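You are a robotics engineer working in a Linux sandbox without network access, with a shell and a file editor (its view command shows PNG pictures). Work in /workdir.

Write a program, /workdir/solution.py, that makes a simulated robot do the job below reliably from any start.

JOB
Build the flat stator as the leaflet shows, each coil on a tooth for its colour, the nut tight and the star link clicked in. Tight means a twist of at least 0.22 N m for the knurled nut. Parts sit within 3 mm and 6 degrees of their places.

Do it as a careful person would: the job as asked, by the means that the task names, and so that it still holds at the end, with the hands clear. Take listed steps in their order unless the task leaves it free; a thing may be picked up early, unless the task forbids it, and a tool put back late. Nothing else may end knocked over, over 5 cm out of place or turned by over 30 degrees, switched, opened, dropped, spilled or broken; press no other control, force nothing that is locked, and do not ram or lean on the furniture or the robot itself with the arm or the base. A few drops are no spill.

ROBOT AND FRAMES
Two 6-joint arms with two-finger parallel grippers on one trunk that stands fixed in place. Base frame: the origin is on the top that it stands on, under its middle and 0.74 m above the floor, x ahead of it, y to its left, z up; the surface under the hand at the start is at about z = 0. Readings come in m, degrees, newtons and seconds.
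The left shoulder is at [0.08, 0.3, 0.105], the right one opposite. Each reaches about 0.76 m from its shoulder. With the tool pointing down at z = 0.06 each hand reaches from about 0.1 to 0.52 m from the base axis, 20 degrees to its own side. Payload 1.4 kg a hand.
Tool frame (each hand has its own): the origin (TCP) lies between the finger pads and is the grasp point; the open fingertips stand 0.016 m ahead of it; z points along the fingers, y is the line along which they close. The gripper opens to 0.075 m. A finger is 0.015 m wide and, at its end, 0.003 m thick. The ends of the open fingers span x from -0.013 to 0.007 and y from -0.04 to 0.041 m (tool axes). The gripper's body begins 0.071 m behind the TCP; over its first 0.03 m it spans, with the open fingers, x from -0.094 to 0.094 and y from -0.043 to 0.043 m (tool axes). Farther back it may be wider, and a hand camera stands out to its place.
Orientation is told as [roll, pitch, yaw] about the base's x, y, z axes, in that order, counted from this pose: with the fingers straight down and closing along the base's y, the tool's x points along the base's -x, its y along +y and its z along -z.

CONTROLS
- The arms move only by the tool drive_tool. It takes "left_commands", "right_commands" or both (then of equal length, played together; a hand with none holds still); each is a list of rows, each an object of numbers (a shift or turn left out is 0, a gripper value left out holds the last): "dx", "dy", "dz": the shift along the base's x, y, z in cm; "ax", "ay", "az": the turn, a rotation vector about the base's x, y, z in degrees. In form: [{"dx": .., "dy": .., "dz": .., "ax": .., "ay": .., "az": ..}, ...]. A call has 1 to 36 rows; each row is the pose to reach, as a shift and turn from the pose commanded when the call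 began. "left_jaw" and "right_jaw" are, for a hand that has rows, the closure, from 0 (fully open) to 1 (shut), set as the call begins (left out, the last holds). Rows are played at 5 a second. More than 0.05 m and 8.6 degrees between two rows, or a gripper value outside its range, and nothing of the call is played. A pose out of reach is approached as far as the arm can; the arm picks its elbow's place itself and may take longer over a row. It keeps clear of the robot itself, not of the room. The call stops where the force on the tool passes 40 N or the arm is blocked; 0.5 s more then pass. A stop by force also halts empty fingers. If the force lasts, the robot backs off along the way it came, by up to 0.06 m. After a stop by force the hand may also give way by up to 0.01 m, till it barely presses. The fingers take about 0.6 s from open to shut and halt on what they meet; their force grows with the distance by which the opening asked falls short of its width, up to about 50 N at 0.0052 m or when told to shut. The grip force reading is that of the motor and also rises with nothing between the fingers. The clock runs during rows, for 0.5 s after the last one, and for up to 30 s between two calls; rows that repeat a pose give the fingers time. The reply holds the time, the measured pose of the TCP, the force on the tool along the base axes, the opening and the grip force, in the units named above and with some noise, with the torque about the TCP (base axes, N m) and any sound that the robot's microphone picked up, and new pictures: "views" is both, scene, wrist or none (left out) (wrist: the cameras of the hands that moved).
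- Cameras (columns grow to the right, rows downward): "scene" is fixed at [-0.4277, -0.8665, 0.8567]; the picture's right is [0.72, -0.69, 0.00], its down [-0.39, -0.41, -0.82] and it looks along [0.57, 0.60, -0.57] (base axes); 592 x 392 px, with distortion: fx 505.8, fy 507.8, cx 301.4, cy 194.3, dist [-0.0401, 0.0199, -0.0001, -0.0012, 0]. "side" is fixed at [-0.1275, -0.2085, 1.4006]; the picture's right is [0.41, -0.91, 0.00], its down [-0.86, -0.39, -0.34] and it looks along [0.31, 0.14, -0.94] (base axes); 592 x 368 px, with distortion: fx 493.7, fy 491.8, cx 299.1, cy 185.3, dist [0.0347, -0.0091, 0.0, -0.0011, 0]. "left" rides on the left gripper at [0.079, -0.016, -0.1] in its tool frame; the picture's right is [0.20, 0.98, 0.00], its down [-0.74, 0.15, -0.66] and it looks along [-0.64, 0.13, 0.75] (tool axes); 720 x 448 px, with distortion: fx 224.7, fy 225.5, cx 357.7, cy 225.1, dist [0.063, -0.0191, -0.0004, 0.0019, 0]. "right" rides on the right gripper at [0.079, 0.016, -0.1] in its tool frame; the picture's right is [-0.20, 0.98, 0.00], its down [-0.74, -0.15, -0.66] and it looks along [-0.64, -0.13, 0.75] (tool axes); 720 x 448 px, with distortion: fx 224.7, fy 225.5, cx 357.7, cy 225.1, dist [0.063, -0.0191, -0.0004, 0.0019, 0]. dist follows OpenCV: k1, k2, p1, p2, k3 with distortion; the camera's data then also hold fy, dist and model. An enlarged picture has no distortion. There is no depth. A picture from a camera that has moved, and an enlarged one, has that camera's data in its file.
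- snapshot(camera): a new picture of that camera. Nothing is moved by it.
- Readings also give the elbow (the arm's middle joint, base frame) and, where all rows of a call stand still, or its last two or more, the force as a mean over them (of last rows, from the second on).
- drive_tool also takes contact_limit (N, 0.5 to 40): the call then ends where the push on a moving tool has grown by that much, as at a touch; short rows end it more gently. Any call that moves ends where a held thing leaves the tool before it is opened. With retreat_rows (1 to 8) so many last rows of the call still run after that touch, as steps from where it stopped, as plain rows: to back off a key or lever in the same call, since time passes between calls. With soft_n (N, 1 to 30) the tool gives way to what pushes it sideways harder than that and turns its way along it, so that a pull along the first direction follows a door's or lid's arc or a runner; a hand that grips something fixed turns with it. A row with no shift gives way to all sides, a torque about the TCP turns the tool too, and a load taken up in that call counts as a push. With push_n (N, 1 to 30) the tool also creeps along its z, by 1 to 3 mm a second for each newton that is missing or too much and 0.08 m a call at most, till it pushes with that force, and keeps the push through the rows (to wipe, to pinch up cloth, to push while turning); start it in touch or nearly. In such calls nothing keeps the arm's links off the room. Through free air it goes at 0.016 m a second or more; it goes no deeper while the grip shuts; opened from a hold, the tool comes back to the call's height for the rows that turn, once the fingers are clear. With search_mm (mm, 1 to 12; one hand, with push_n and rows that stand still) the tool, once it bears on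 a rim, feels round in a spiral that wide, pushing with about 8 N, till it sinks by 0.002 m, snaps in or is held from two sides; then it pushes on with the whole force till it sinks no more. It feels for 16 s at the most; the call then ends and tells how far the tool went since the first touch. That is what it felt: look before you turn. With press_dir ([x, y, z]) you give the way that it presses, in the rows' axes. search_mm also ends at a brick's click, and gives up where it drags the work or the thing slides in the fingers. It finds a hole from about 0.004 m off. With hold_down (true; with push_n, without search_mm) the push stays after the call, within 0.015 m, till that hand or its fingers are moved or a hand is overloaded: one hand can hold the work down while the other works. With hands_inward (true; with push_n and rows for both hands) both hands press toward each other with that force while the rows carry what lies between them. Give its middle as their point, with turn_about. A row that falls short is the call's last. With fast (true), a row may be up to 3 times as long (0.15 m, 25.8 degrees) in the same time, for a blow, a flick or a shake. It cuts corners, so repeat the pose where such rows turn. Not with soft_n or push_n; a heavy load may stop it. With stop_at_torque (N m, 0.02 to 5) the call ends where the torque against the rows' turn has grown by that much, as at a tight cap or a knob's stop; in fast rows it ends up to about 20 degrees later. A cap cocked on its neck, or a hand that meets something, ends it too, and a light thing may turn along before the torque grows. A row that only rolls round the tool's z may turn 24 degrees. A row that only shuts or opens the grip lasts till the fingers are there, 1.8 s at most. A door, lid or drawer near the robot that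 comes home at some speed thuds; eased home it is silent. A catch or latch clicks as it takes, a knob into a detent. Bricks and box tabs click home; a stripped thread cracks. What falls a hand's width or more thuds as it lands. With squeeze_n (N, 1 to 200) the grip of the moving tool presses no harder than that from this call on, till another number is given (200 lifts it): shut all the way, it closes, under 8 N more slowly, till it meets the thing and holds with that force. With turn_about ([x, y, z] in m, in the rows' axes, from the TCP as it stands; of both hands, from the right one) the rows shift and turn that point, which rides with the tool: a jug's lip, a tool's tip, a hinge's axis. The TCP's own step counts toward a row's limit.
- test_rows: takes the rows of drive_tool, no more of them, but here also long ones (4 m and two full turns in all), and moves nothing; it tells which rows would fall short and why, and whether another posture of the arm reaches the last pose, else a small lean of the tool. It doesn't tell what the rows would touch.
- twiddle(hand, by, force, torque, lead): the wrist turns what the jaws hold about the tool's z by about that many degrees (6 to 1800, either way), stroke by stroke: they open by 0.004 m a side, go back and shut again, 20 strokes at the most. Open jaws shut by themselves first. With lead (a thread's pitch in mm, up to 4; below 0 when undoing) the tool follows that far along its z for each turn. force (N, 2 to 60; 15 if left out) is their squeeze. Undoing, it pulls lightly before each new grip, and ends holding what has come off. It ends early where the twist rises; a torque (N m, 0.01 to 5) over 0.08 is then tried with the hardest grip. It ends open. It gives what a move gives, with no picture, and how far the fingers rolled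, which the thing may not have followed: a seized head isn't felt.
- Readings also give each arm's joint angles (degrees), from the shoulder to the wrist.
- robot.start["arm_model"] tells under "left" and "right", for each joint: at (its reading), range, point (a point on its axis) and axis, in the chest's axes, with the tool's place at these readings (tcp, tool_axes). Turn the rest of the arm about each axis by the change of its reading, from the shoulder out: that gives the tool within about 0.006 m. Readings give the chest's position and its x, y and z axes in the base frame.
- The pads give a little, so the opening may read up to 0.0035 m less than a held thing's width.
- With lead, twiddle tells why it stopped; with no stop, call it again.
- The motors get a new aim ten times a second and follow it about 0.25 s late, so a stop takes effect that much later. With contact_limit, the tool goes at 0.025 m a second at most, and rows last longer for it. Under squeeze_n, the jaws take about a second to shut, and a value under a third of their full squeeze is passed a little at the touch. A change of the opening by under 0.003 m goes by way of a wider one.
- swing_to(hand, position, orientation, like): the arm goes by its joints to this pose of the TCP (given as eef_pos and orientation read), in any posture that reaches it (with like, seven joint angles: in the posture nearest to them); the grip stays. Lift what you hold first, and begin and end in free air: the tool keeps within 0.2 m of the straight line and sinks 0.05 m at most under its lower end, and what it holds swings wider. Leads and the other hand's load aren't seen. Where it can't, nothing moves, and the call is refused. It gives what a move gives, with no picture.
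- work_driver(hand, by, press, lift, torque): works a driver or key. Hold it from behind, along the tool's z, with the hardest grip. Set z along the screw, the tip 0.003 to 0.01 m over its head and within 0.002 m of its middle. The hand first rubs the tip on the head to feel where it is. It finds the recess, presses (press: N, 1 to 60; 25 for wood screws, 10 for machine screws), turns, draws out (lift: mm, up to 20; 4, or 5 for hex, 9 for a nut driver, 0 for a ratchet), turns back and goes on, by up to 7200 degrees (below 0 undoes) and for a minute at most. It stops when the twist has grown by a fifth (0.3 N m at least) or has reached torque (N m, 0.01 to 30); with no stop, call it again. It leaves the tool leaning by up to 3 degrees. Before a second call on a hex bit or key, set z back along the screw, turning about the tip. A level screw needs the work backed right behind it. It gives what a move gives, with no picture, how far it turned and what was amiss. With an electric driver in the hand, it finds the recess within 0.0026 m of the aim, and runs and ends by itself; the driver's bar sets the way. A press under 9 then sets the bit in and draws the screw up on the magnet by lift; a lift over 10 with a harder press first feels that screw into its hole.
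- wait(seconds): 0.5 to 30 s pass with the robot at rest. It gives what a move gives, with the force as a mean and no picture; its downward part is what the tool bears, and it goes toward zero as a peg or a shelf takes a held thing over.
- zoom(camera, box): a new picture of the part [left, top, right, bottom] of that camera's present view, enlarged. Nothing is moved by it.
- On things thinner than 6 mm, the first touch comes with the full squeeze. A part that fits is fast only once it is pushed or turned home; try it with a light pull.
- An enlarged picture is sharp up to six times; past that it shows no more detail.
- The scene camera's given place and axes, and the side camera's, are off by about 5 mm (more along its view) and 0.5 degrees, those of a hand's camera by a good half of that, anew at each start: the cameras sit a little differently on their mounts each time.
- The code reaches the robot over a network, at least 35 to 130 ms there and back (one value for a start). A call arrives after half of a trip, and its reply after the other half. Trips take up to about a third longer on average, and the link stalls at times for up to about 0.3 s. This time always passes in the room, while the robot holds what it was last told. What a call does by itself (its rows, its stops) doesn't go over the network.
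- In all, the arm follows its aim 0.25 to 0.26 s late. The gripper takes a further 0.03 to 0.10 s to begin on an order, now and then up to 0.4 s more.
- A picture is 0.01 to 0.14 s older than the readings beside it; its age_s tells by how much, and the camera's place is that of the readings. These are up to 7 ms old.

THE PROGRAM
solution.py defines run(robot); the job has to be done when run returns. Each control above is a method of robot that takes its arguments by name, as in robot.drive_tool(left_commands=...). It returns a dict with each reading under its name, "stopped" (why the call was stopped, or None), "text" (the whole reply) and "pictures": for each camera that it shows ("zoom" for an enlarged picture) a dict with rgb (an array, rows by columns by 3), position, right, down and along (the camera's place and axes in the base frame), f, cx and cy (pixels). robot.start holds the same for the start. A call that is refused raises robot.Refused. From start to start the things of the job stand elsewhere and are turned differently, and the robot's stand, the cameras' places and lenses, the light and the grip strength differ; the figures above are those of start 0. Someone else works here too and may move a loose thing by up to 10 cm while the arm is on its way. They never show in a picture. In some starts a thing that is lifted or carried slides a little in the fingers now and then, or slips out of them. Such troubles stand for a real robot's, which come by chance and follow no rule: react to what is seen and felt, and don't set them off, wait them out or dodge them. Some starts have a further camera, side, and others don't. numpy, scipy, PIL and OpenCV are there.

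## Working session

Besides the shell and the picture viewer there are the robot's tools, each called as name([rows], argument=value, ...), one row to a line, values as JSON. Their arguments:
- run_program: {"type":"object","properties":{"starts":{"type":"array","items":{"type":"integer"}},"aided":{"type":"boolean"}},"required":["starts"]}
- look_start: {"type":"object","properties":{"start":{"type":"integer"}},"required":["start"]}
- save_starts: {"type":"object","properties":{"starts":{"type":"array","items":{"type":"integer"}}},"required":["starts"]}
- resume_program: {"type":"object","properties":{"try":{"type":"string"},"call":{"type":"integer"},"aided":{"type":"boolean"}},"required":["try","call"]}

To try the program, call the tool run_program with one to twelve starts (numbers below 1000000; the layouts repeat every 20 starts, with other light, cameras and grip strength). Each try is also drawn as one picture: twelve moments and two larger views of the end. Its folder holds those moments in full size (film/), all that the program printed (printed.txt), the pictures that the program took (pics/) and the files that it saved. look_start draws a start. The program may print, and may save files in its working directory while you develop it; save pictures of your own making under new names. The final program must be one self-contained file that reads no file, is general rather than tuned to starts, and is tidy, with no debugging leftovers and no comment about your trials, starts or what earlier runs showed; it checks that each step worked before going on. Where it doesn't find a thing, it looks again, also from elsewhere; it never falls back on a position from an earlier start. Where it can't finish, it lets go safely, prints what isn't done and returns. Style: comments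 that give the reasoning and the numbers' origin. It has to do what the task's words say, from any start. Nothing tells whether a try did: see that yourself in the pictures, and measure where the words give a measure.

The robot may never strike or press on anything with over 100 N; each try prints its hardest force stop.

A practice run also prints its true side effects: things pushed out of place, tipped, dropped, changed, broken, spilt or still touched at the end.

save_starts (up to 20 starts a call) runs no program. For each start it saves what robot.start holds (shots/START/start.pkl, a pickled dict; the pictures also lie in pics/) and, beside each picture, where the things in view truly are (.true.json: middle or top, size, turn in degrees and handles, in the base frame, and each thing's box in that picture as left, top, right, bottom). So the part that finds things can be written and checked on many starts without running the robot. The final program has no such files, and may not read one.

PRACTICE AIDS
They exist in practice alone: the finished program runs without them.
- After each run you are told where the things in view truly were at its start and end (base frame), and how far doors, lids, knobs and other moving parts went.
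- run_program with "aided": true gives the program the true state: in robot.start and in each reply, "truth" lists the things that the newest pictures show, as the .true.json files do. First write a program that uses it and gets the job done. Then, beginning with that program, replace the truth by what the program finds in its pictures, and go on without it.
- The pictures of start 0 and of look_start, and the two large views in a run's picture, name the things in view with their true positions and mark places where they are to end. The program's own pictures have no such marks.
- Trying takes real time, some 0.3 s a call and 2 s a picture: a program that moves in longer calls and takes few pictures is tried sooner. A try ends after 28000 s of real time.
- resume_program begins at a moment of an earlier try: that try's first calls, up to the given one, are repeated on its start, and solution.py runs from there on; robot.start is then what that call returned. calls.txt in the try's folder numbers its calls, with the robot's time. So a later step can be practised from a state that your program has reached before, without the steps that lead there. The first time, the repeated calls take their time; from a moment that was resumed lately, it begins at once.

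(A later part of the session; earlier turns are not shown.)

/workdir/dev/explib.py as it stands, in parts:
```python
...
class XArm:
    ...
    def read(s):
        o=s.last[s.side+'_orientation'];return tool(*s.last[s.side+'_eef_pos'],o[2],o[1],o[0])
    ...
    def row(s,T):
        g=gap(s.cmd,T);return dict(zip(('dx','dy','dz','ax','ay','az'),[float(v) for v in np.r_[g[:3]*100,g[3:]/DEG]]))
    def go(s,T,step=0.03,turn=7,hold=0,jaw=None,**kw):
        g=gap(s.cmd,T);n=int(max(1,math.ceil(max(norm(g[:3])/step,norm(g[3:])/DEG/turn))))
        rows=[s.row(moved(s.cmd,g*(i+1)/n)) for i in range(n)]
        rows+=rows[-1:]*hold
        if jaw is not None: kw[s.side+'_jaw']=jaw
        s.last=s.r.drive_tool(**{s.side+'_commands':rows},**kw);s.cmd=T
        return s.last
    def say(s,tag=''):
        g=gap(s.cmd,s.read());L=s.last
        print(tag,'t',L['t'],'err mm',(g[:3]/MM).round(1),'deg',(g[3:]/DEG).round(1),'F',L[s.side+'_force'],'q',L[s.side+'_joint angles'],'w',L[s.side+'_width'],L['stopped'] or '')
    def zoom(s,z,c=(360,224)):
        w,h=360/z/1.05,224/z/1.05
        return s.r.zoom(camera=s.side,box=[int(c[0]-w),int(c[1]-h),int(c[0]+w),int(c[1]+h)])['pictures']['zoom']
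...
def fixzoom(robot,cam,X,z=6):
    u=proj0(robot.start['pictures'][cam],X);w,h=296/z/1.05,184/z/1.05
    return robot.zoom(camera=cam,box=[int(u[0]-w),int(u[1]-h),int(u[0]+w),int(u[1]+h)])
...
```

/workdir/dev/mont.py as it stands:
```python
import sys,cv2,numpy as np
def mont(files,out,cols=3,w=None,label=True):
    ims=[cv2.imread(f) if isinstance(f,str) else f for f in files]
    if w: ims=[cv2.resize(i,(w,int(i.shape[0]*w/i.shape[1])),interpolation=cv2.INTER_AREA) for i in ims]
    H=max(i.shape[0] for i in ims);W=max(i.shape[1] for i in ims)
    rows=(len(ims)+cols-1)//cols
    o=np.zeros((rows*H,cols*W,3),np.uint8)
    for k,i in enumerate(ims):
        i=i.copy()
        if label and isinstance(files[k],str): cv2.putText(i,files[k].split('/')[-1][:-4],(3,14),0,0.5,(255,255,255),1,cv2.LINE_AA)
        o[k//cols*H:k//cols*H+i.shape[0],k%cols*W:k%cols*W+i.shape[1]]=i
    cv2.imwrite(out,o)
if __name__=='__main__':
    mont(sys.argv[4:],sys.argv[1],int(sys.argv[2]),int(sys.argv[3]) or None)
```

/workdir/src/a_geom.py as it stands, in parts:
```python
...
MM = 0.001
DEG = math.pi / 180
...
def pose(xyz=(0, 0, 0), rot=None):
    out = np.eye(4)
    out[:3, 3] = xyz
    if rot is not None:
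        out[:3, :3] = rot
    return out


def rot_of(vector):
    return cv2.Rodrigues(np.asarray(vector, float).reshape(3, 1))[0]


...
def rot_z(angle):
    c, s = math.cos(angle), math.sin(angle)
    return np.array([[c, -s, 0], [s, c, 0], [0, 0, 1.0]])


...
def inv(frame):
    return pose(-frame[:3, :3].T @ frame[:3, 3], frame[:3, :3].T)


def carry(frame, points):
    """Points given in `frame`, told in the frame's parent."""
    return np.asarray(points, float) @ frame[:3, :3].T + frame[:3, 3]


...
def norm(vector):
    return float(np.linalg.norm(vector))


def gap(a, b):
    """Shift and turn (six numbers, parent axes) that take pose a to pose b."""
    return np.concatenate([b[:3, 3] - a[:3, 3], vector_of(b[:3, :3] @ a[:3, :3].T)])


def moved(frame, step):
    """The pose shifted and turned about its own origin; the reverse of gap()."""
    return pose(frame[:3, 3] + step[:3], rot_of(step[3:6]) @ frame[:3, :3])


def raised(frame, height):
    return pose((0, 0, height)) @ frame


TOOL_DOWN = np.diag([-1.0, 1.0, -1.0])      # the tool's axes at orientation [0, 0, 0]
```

View /workdir/dev/m.png

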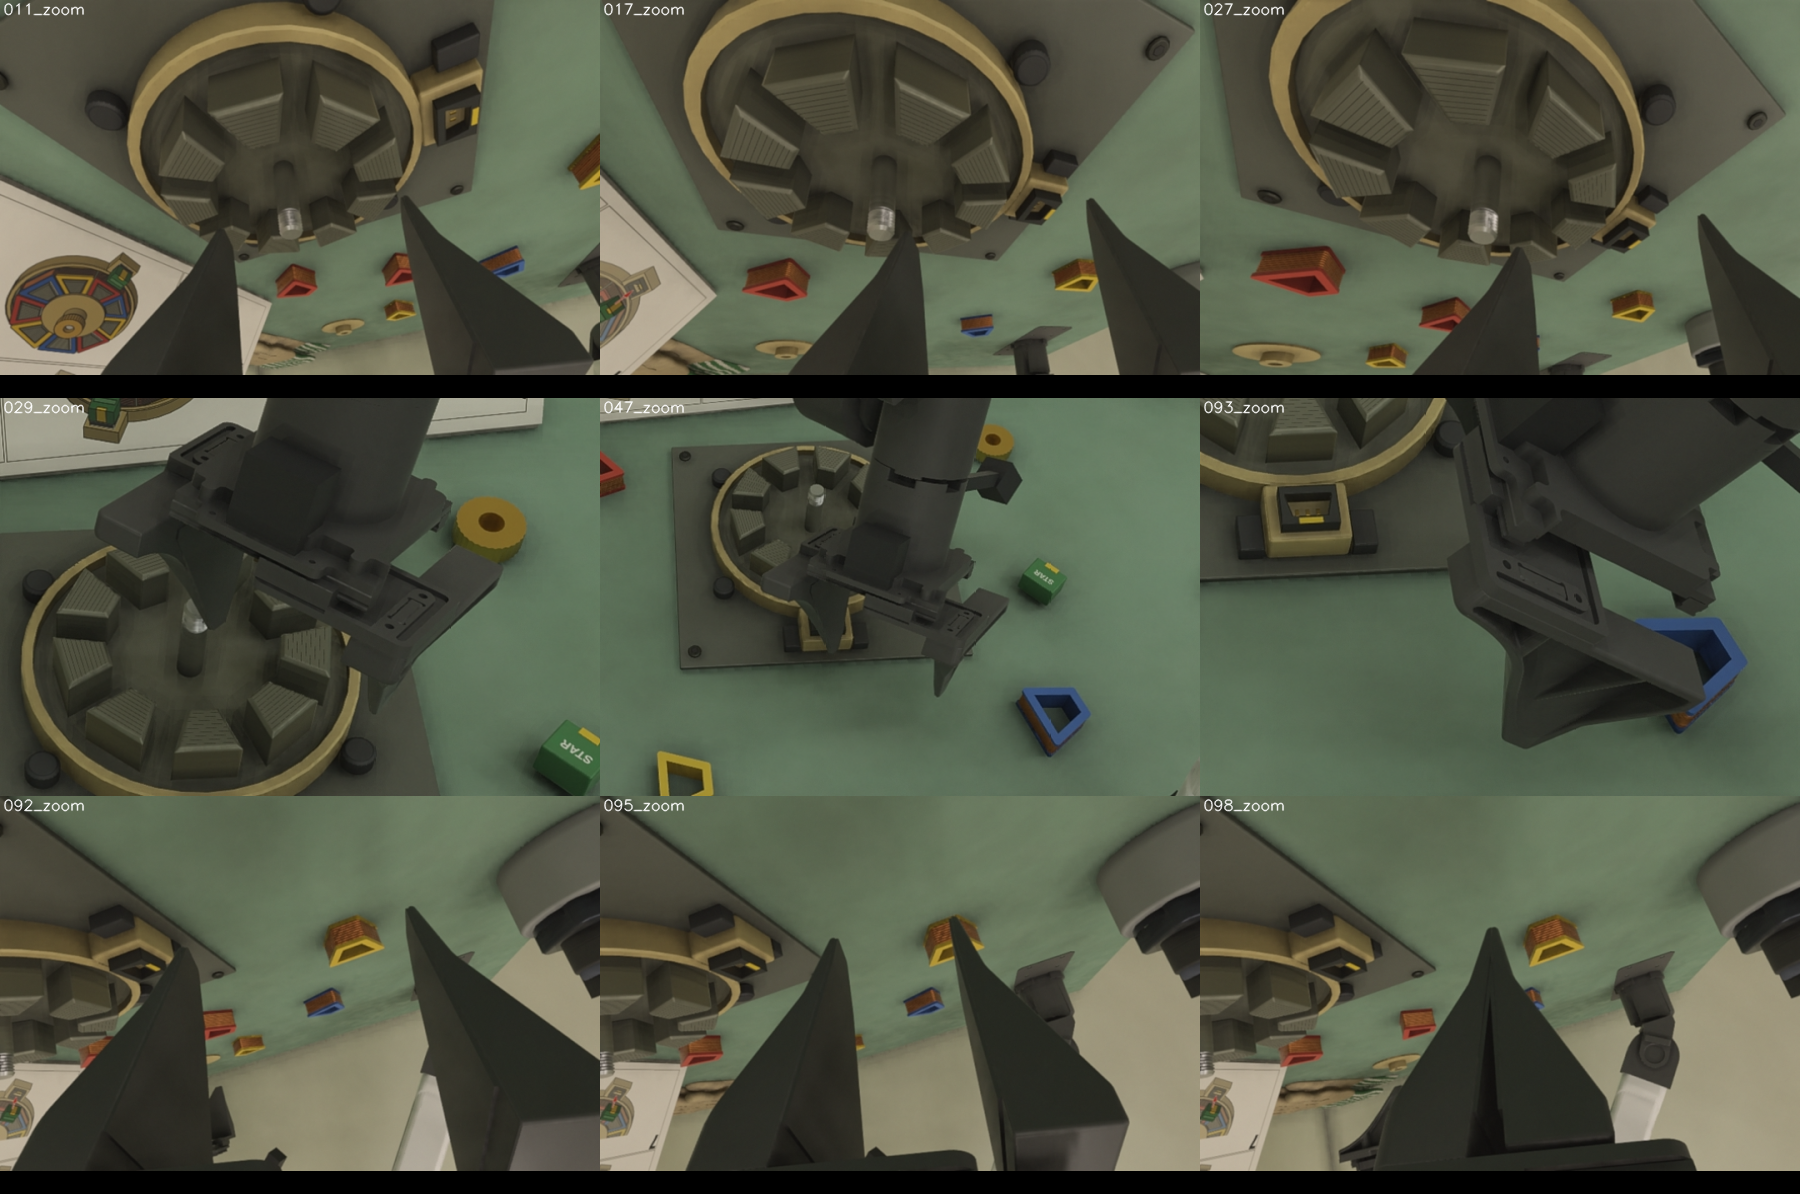

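```bash
cd /workdir; cat > src/b_kin.py <<'E'


# ------------------------------------------------------------- kinematics
# Lengths and ranges are those of robot.start["arm_model"]. Both arms are built
# alike; the left one only counts its joints 1, 5 and 6 the other way round.
# Angles here are zero with the upper arm upright, the forearm level and the
# tool pointing down.

ARM_FOOT = {"left": np.array([0.06, 0.3, 0.105]), "right": np.array([0.06, -0.3, 0.105])}
LINKS = np.array([[0, 0, 0], [0.02, 0, 0], [0, 0, 0.264], [0.245, 0, 0.06],
                  [0, 0, -0.074], [0, 0, 0], [-0.044, 0, -0.1663]])
AXES = np.array([[0, 0, 1], [0, 1, 0], [0, 1, 0], [0, 1, 0], [-1, 0, 0], [0, 0, -1.0]])
JOINT_LOW = np.radians([-148, -88, -88, -178, -88, -118])
JOINT_HIGH = np.radians([148, 118, 85, -2, 88, 118])


def joints_of(side, reading):
    angles = np.delete(np.array(reading, float), 2) - [0, 0, 90, 90, 90, 0]
    if side == "left":
        angles *= [-1, 1, 1, 1, -1, -1]
    return np.radians(angles)


def chain(side, joints):
    """The tool's pose, and a point on each joint's axis with its direction."""
    place, rot = ARM_FOOT[side], np.eye(3)
    points, axes = [], []
    for link, axis, angle in zip(LINKS, AXES, joints):
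        place = place + rot @ link
        points.append(place)
        axes.append(rot @ axis)
        rot = rot @ rot_of(axis * angle)
    return pose(place + rot @ LINKS[6], rot @ TOOL_DOWN), np.array(points), np.array(axes)


def forward(side, joints):
    return chain(side, joints)[0]


def jacobian(side, joints):
    tool, points, axes = chain(side, joints)
    return np.vstack([np.cross(axes, tool[:3, 3] - points).T, axes.T])


def inverse(side, tool):
    """Joint angles (elbow up) for a pose of the tool; None beyond the arm's length."""
    hand = tool[:3, :3] @ TOOL_DOWN
    wrist = tool[:3, 3] - hand @ LINKS[6] - ARM_FOOT[side]
    swing = math.atan2(wrist[1], wrist[0])
    hand = rot_z(-swing) @ hand
    pitch = math.atan2(hand[0, 2], hand[2, 2])
    lean = math.asin(min(1.0, max(-1.0, hand[1, 2])))
    roll = math.atan2(-hand[1, 0], hand[1, 1])
    out = math.hypot(wrist[0], wrist[1]) - LINKS[1, 0] - LINKS[4, 2] * math.sin(pitch)
    up = wrist[2] - LINKS[4, 2] * math.cos(pitch)
    upper, fore, span = LINKS[2, 2], math.hypot(LINKS[3, 0], LINKS[3, 2]), math.hypot(out, up)
    if not abs(upper - fore) < span < upper + fore:
        return None
    bend = math.acos((span ** 2 - upper ** 2 - fore ** 2) / (2 * upper * fore))
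    shoulder = math.atan2(out, up) - math.atan2(fore * math.sin(bend), upper + fore * math.cos(bend))
    elbow = bend - math.atan2(LINKS[3, 0], LINKS[3, 2])
    return np.array([swing, shoulder, elbow, pitch - shoulder - elbow, lean, roll])


def joint_room(joints):
    """The least angle that any joint has left before its end."""
    if joints is None:
        return -math.inf
    return float(min((joints - JOINT_LOW).min(), (JOINT_HIGH - joints).min()))
E
cat src/a_geom.py src/b_kin.py > dev/lib.py; cat > dev/t.py <<'E'
from lib import *
import pickle
np.set_printoptions(precision=2,suppress=True,linewidth=160)
exec(open('/workdir/dev/explib.py').read())
C=pickle.load(open('/workdir/runs/003_start15/log.pkl','rb'))
E=[]
for n,kw,r in C:
    for s in ('left','right'):
        if s+'_eef_pos' in r:
            q=joints_of(s,r[s+'_joint angles']);o=r[s+'_orientation'];T=tool(*r[s+'_eef_pos'],o[2],o[1],o[0])
            g=gap(forward(s,q),T);E.append(np.r_[g[:3]/MM,g[3:]/DEG,abs(inverse(s,forward(s,q))-q).max()])
E=np.array(E);print(E[::2].mean(0),E[::2].std(0));print(E[1::2].mean(0),E[1::2].std(0));print(E[1::8])
import collections
w=collections.defaultdict(list)
for n,kw,r in C[1:]: w[n].append(r['wall'])
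print({k:np.mean(v) for k,v in w.items()})
print([ (k,v) for k,v in [r for n,kw,r in C if n=='snapshot'][0].items() if k not in('truth','pictures')])
for z in (0.02,0.04,0.06,0.08,0.1,0.12):
  print(z,[ (yaw,[round(float(x),3) for x in (lambda a:(a[0],a[-1]))([d for d in np.arange(0.02,0.7,0.002) if joint_room(inverse('right',tool(0.06+d,-0.3,z,yaw)))>0] or [0])]) for yaw in (0,45,90,115)])
E
cd dev; python3 t.py
```

```text
[ 0.17  0.03 -0.02  0.   -0.    0.    0.  ] [0.1  0.06 0.06 0.   0.   0.   0.  ]
[-0.01  0.04  0.02 -0.    0.    0.01  0.  ] [0.19 0.14 0.17 0.03 0.04 0.05 0.  ]
[[ 0.11  0.15 -0.1   0.   -0.   -0.    0.  ]
 [-0.32 -0.08 -0.03 -0.01  0.03  0.04  0.  ]
 [-0.19  0.1  -0.25 -0.07  0.01  0.08  0.  ]
 [ 0.1  -0.11  0.11 -0.04 -0.03  0.02  0.  ]
 [ 0.26  0.2   0.41 -0.01 -0.04  0.06  0.  ]
 [-0.23 -0.11  0.3  -0.04 -0.02 -0.08  0.  ]
 [-0.08  0.11  0.05  0.04  0.04  0.02  0.  ]
 [-0.11  0.23 -0.31  0.07  0.08  0.04  0.  ]
 [ 0.02  0.05 -0.04  0.02 -0.01  0.03  0.  ]
 [ 0.3  -0.04  0.07 -0.02 -0.03 -0.09  0.  ]]
{'swing_to': np.float64(0.6488208770751953), 'drive_tool': np.float64(0.9679531700470868), 'snapshot': np.float64(0.9463621811433272), 'zoom': np.float64(0.6586472065218033)}
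[('stopped', None), ('text', 'taken'), ('taken', ''), ('wall', 0.8901474475860596)]
0.02 [(0, [0.02, 0.464]), (45, [0.02, 0.476]), (90, [0.02, 0.506]), (115, [0.02, 0.526])]
0.04 [(0, [0.02, 0.456]), (45, [0.02, 0.466]), (90, [0.02, 0.498]), (115, [0.02, 0.516])]
0.06 [(0, [0.02, 0.444]), (45, [0.02, 0.456]), (90, [0.02, 0.486]), (115, [0.042, 0.504])]
0.08 [(0, [0.02, 0.428]), (45, [0.022, 0.44]), (90, [0.042, 0.47]), (115, [0.064, 0.49])]
0.1 [(0, [0.034, 0.412]), (45, [0.04, 0.424]), (90, [0.064, 0.454]), (115, [0.086, 0.472])]
0.12 [(0, [0.056, 0.39]), (45, [0.064, 0.402]), (90, [0.09, 0.432]), (115, [0.11, 0.45])]
```

```bash
cd /workdir; cat >> dev/explib.py <<'E'
def jgo(s,T,hold=1,**kw):
    q0,q1=inverse(s.side,s.cmd),inverse(s.side,T)
    assert joint_room(q1)>0,T
    n=1
    while True:
        P=[forward(s.side,q0+(q1-q0)*i/n) for i in range(n+1)]
        G=[gap(a,b) for a,b in zip(P,P[1:])]
        if max(norm(g[:3]) for g in G)<0.035 and max(norm(g[3:]) for g in G)<8*DEG: break
        n+=1
    P=P[1:]+[T]*hold
    while P:
        part,P=P[:36],P[36:]
        s.last=s.r.drive_tool(**{s.side+'_commands':[s.row(p) for p in part]},**kw);s.cmd=part[-1]
        if 'reach' in s.last['text'] or s.last['stopped']: print([l for l in s.last['text'].split('\n') if 'reach' in l],s.last['stopped'])
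    return s.last
XArm.jgo=jgo
def cam_nom(side):
    s=1 if side=='right' else -1
    r=np.array([-0.2028*s,0.9792,0]);a=np.array([-0.6432,-0.1332*s,0.754]);a/=norm(a);r-=a*(a@r);r/=norm(r)
    return pose((0.0785,0.0163*s,-0.1005),np.array([r,np.cross(a,r),a]).T)
def pix(side,T,X):
    d=carry(inv(T@cam_nom(side)),X);return np.array([357.7,225.1])+224.7*d[...,:2]/d[...,2:]
def aim(s,X,z):
    u=pix(s.side,s.read(),X);u=np.clip(u,[360/z,224/z],[720-360/z,448-224/z]);return s.zoom(z,u)
XArm.aim=aim
E
cat > exp/e2.py <<'E'
def main(robot):
    R=XArm(robot,'right');L=XArm(robot,'left')
    R.swing(tool(0.36,-0.28,0.10,0))
    def near(X,z,yaw,back=0.04,pitch=0):
        T=tool(X[0]+back*math.cos(yaw*DEG),X[1]+back*math.sin(yaw*DEG),z,yaw,pitch);return T
    S=[0.279,-0.1,0.025]
    for yaw,back,z in [(0,0.06,0.08),(0,0.0,0.06),(90,0.06,0.06),(90,0.01,0.06),(150,0.06,0.06),(150,0.01,0.06),(-60,0.02,0.06)]:
        R.jgo(raised(R.cmd,0.09-R.cmd[2,3]));R.jgo(near(S,0.09,yaw,back));R.jgo(near(S,z,yaw,back));R.aim(S,5)
    R.jgo(raised(R.cmd,0.04))
    for X,zm,yaws in [([0.307,-0.263,0.012],6,[115,43,-47,-100]),([0.303,-0.421,0.01],4.2,[72,-18,-108]),([0.448,-0.256,0.007],5,[0])]:
        for yaw in yaws:
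            for back in (0.06,-0.02):
                R.jgo(near(X,0.05,yaw,back));R.aim(X,zm if back<0 else zm*0.8)
        fixzoom(robot,'side',X);fixzoom(robot,'scene',X)
    # the link from low down
    X=[0.307,-0.263,0.012]
    for yaw in (100,43,-47,-80):
        R.jgo(near(X,0.05,yaw,-0.04,-25));R.aim(X,6)
    L.swing(tool(0.44,0.32,0.06,0))
    X=[0.452,0.323,0.007]
    for back in (0.045,-0.02):
        L.jgo(near(X,0.05,0,back));L.aim(X,2.8)
    L.jgo(near(X,0.04,0,-0.06,-25));L.aim(X,5)
    for yaw in (90,0):
        R.jgo(tool(0.2,-0.04,0.1,yaw,0));R.say()
        for j in (0,0.5,1):
            R.go(R.cmd,jaw=j,hold=4);R.zoom(2.5)
            fixzoom(robot,'scene',R.read()[:3,3]+[0,0.0,0.03],4)
E
cat > dev/mk.sh <<'E'
#!/bin/bash
cd /workdir; cat src/a_geom.py src/b_kin.py dev/explib.py $1 > solution.py; python3 -m py_compile solution.py
E
chmod +x dev/mk.sh; dev/mk.sh exp/e2.py
```

```text
(no output)
```

run_program(starts=[15], aided=true)

```text
start 15: the program ran to its end; ended at 114 s after 103 calls; force stops 0; side effects: none; picture: runs/004_start15/film.png
truly, at the start (base frame, m): coil middle [0.322, 0.112, 0.01], turned -28.0 degrees; coil middle [0.516, -0.454, 0.01], turned -63.0 degrees; coil middle [0.209, 0.179, 0.01], turned -61.0 degrees; coil middle [0.303, -0.421, 0.01], turned 162.0 degrees; coil middle [0.35, 0.274, 0.01], turned -149.0 degrees; coil middle [0.202, -0.25, 0.01], turned 108.0 degrees; coil middle [0.431, 0.069, 0.01], turned -49.0 degrees; coil middle [0.164, 0.004, 0.01], turned 93.0 degrees; coil middle [0.531, -0.384, 0.01], turned -39.0 degrees; clamp disc middle [0.452, 0.323, 0.008], turned 48.0 degrees; knurled nut middle [0.448, -0.256, 0.007], turned 6.0 degrees; star link middle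 [0.307, -0.263, 0.012], turned 43.0 degrees; stator core middle [0.355, -0.1, 0.031], turned -90.0 degrees; work gloves middle [0.624, 0.348, 0.013], turned -82.0 degrees; leaflet middle [0.6, -0.082, 0.133], turned -86.0 degrees
truly, at the end (base frame, m): coil middle [0.322, 0.112, 0.01], turned -28.0 degrees; coil middle [0.516, -0.454, 0.01], turned -63.0 degrees; coil middle [0.209, 0.179, 0.01], turned -61.0 degrees; coil middle [0.303, -0.421, 0.01], turned 162.0 degrees; coil middle [0.35, 0.274, 0.01], turned -149.0 degrees; coil middle [0.202, -0.25, 0.01], turned 108.0 degrees; coil middle [0.431, 0.069, 0.01], turned -49.0 degrees; coil middle [0.164, 0.004, 0.01], turned 93.0 degrees; coil middle [0.531, -0.384, 0.01], turned -39.0 degrees; clamp disc middle [0.452, 0.323, 0.008], turned 48.0 degrees; knurled nut middle [0.448, -0.256, 0.007], turned 6.0 degrees; star link middle [0.307, -0.263, 0.012], turned 43.0 degrees; stator core middle [0.355, -0.1, 0.031], turned -90.0 degrees; work gloves middle [0.624, 0.348, 0.013], turned -82.0 degrees; leaflet middle [0.616, -0.059, 0.133], turned -82.0 degrees
 t 98.5 err mm [ 1.2 -0.1  0.7] deg [-0.1 -0.1 -0.3] F [-2.1, -3.5, -0.3] q [65.1, 14.0, 0.0, 94.3, 71.7, 90.1, -24.6] w 0.0747 
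 t 107.5 err mm [-1.1  0.2 -0.9] deg [-0.3 -0.   0.3] F [0.4, 0.3, -0.5] q [55.0, 10.5, 0.0, 98.9, 70.8, 90.1, 54.7] w 0.0
```

```bash
cd /workdir; d=$(ls -d runs/* | tail -1); f=($d/pics/*zoom.png); echo ${#f[@]}; python3 dev/mont.py dev/m.png 3 600 ${f[@]:0:7} ${f[@]:7:8}; python3 dev/mont.py dev/m2.png 3 600 ${f[@]:17:6} ${f[@]:25:2} ${f[@]:29:7}
```

```text
48
```

View /workdir/dev/m.png

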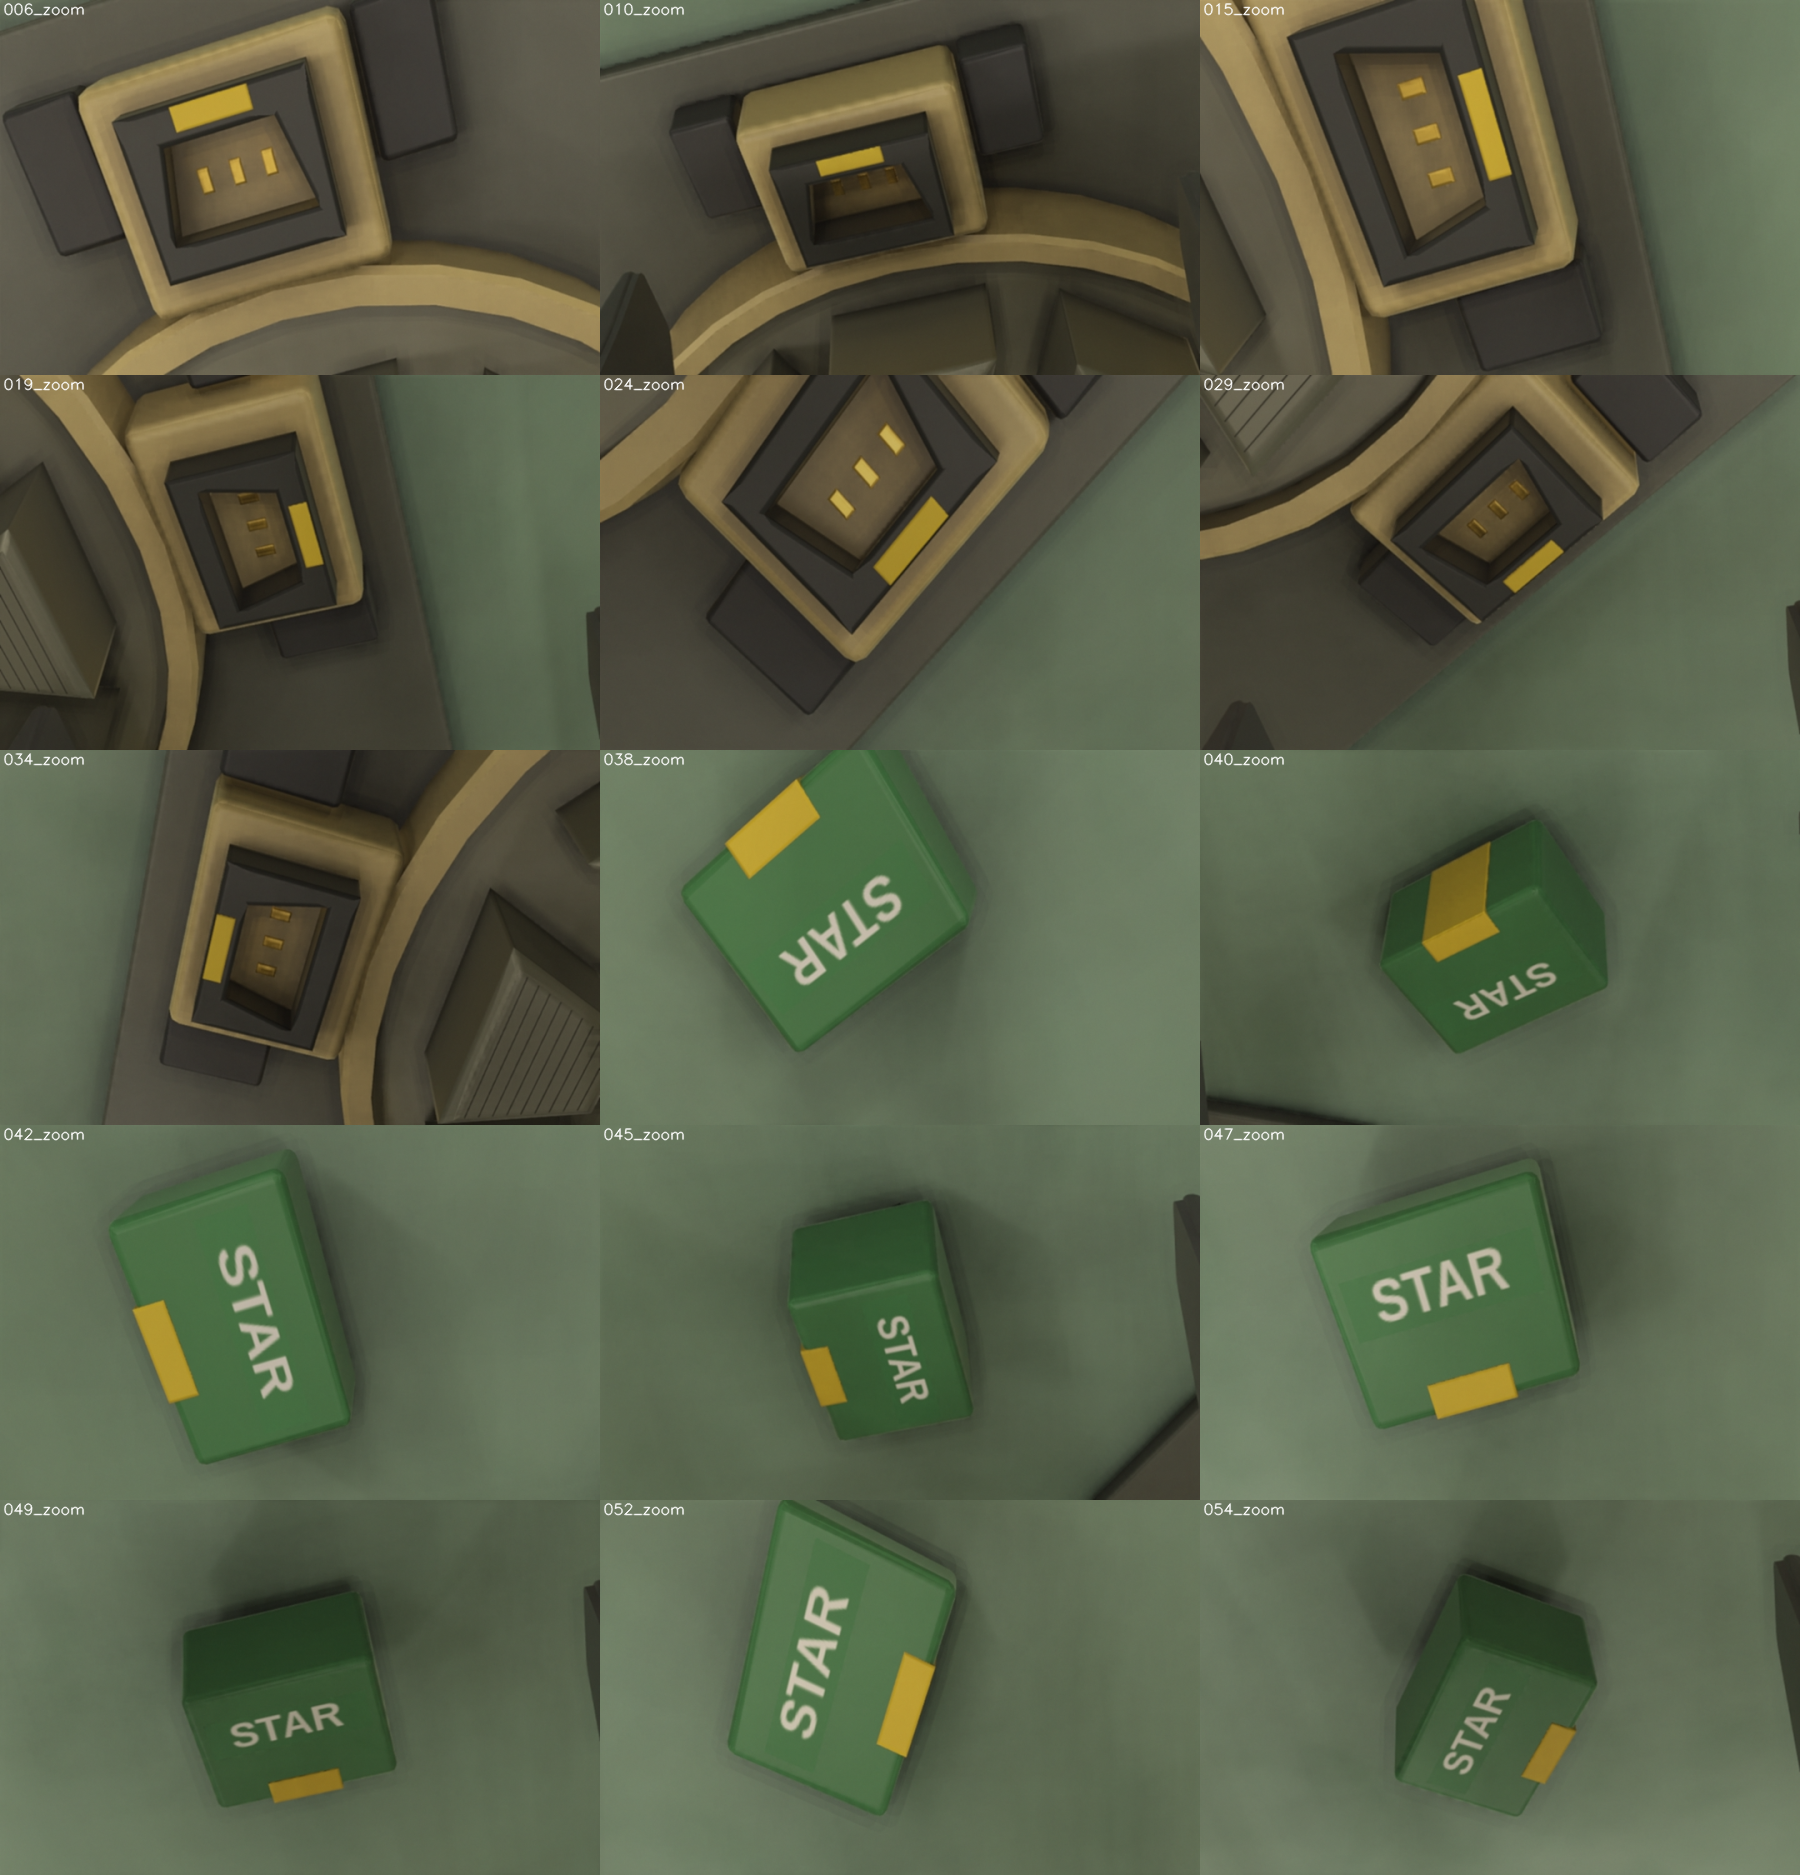

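View /workdir/dev/m2.png

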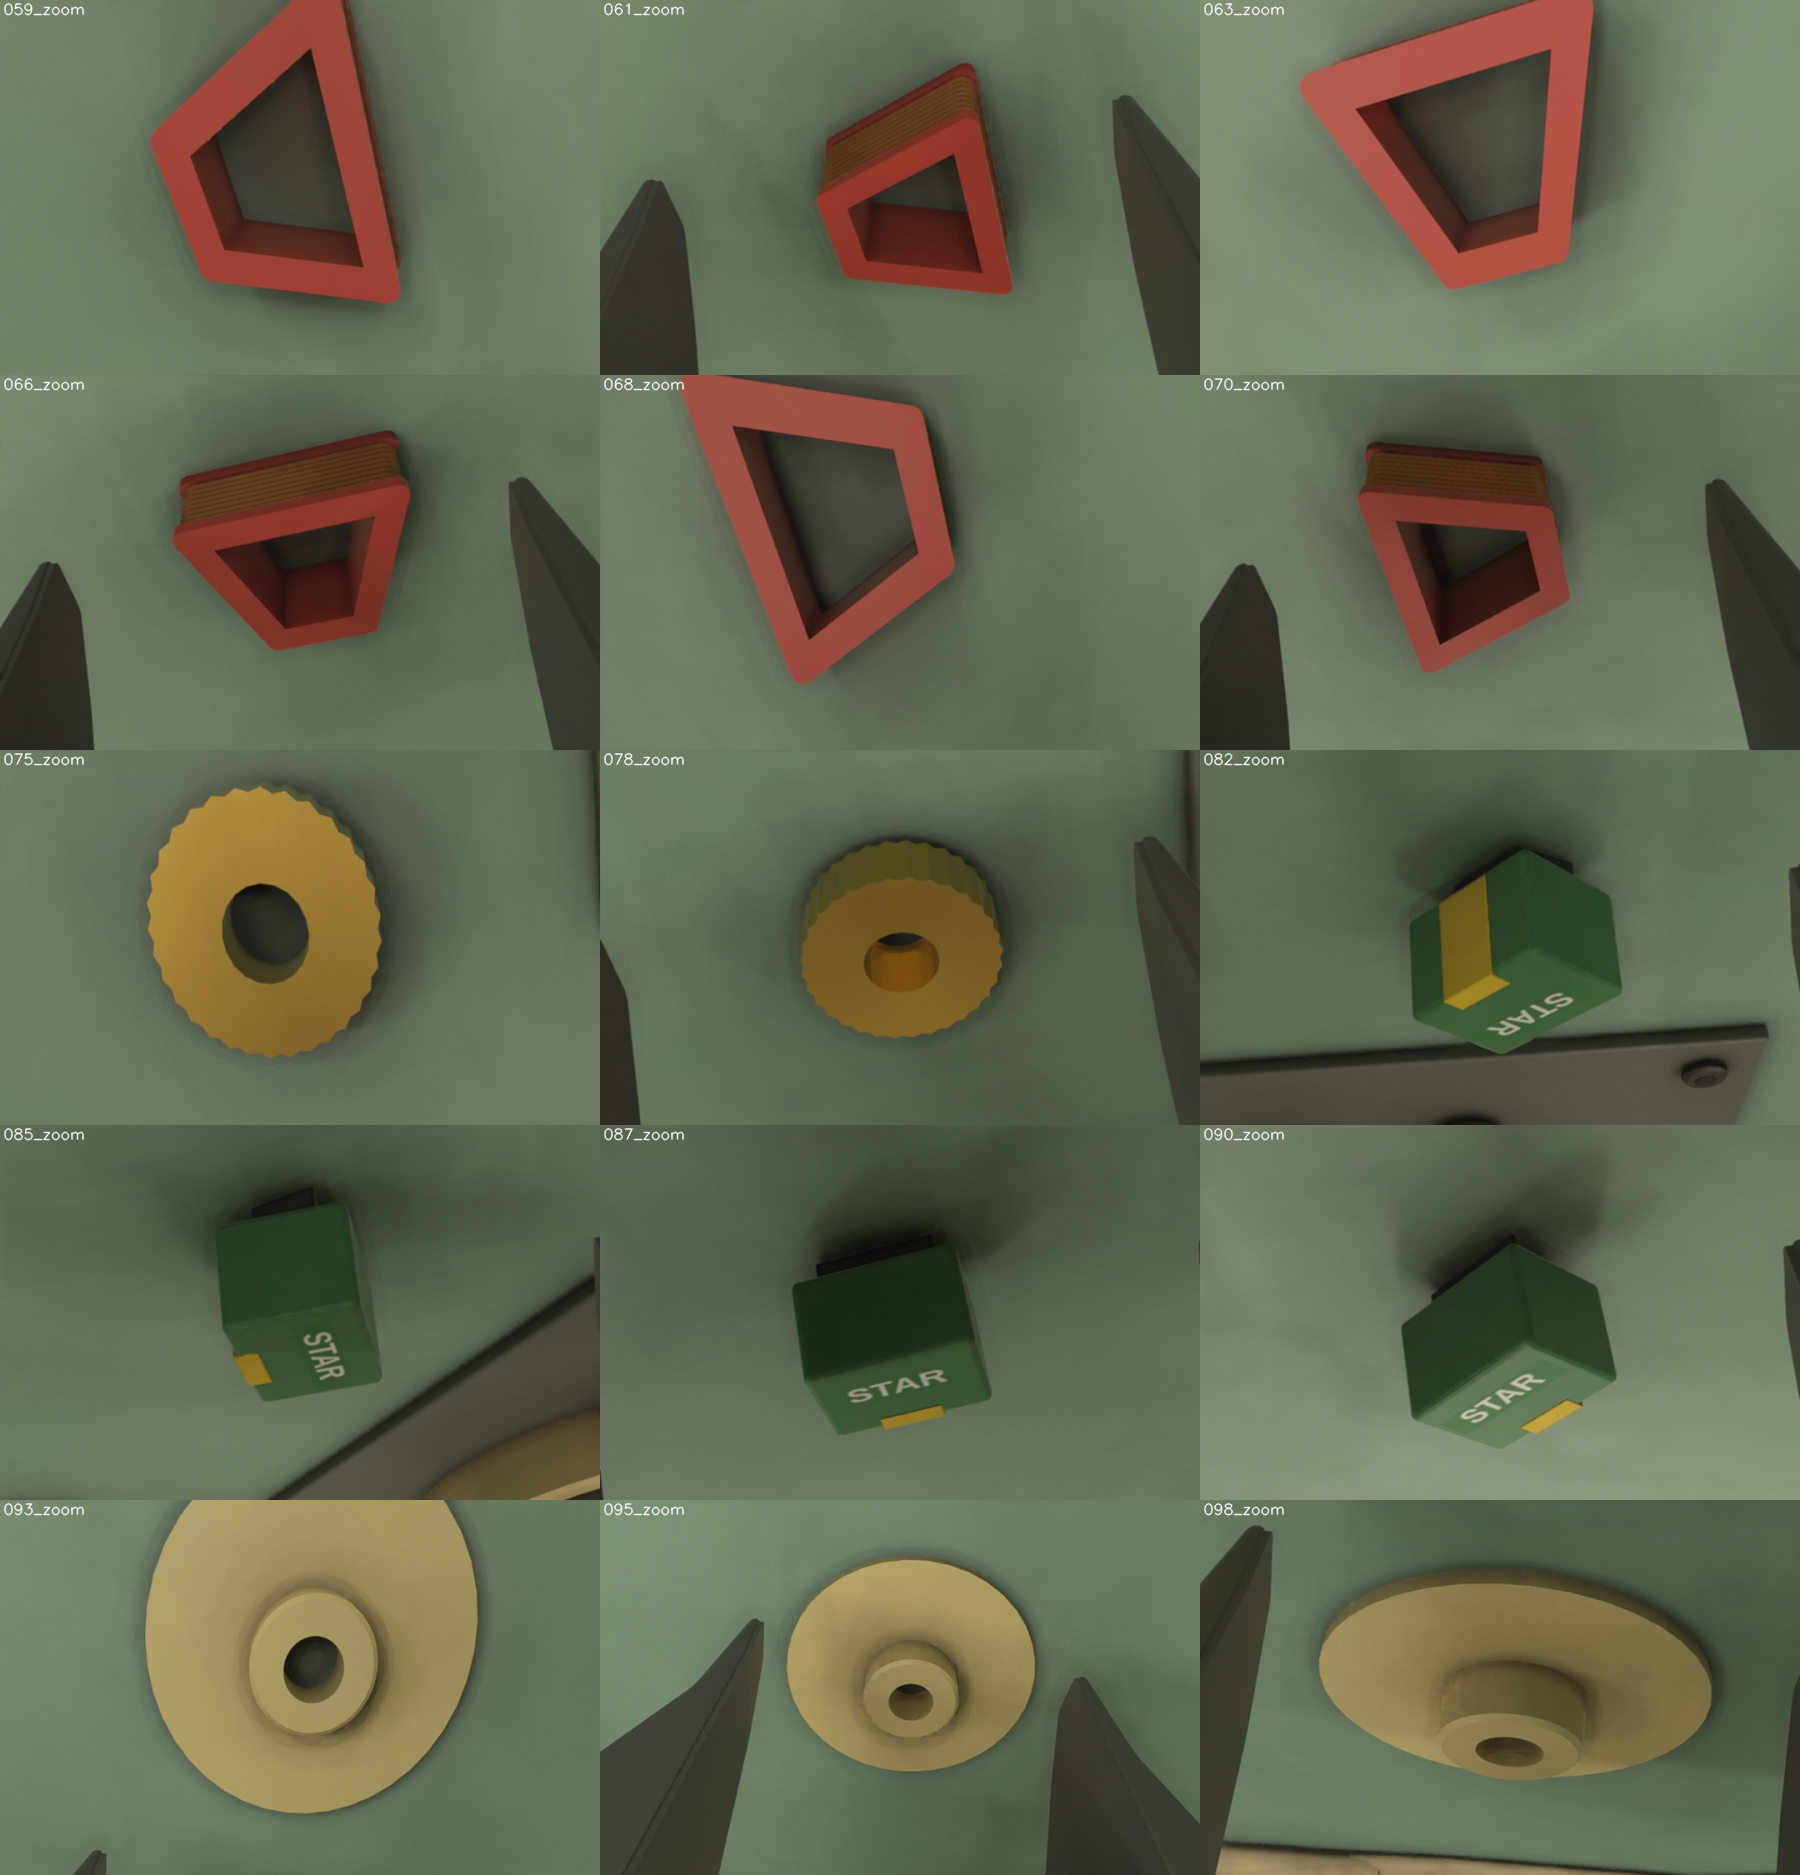

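```bash
cd /workdir; cat > exp/e3.py <<'E'
def main(robot):
    tr={t['name']:t for t in robot.start['truth']}
    c=np.array(tr['stator core']['centre'])+[0.0135,0,-0.011]
    lx=tr['leaflet']['centre'][0]-0.105
    A={s:XArm(robot,s) for s in ('left','right')}
    park={'left':tool(0.2,0.42,0.12,40),'right':tool(0.2,-0.42,0.12,-40)}
    for s in A: A[s].swing(tool(0.3,0.32*(1 if s=='left' else -1),0.12));A[s].jgo(park[s])
    fixzoom(robot,'side',c,6);fixzoom(robot,'side',c,3.5);fixzoom(robot,'scene',c,5)
    fixzoom(robot,'side',tr['leaflet']['centre'],1.5);fixzoom(robot,'scene',tr['leaflet']['centre'],1.8)
    body=np.array([[x,y,z] for x in (-0.09,0) for y in (-0.095,0.095) for z in (-0.071,)]+[[0.1,0,-0.09]])
    def ok(s,T):
        q=inverse(s,T)
        if joint_room(q)<3*DEG: return False
        _,p,a=chain(s,q)
        P=np.vstack([carry(T,body),p[4]-a[4]*0.09-[0,0,0.03]])
        return (P[:,0]<lx+P[:,2]*0.45-0.02).all() and T[2,3]>0.088
    rng=np.random.default_rng(1)
    for s,a in A.items():
        for j in (0,0.5,1,0):
            a.go(a.cmd,jaw=j,hold=4);a.aim([0,0,0][:3]+a.read()[:3,3],3.5)
        n=0
        while n<36:
            yaw=rng.uniform(-180,180);back=rng.uniform(-0.01,0.07)
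            T=tool(c[0]+back*math.cos(yaw*DEG)+rng.uniform(-.04,.04),c[1]+back*math.sin(yaw*DEG)+rng.uniform(-.04,.04),rng.uniform(0.092,0.13),yaw,rng.normal()*8,rng.normal()*8)
            if not ok(s,T): continue
            q0,q1=inverse(s,a.cmd),inverse(s,T)
            if n and abs(q1[5]-q0[5])>70*DEG: continue
            if not all(ok(s,forward(s,q0+(q1-q0)*u)) for u in np.linspace(0,1,10)): continue
            a.jgo(T,jaw=0.55);a.aim(c,1.8);n+=1
        # small steps
        T=tool(c[0],c[1],0.095,70 if s=='right' else -70)
        a.jgo(T);a.aim(c,1.8)
        for ax in range(3):
            for d in [1,1,1,1,-1,-1,-1,-1,-1,1]:
                g=np.zeros(6);g[ax]=d*MM;a.go(moved(a.cmd,g));a.aim(c,1.8)
        if s=='right':
            cam=robot.start['pictures']['scene']['position'];P=np.array([0.27,-0.12,0.2]);v=(P-cam)/norm(P-cam)
            z=np.array([0,0,-1.0]);z-=v*(v@z);z/=norm(z)
            for x in (v,-v,np.cross(v,z),-np.cross(v,z)):
                T=pose(P,np.array([x,np.cross(z,x),z]).T)
                if ok(s,T):
                    a.jgo(T,jaw=0);fixzoom(robot,'scene',P-z*0.1,2);fixzoom(robot,'scene',P-z*0.025,4.5)
        a.jgo(park[s])
E
dev/mk.sh exp/e3.py
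```

```text
(no output)
```

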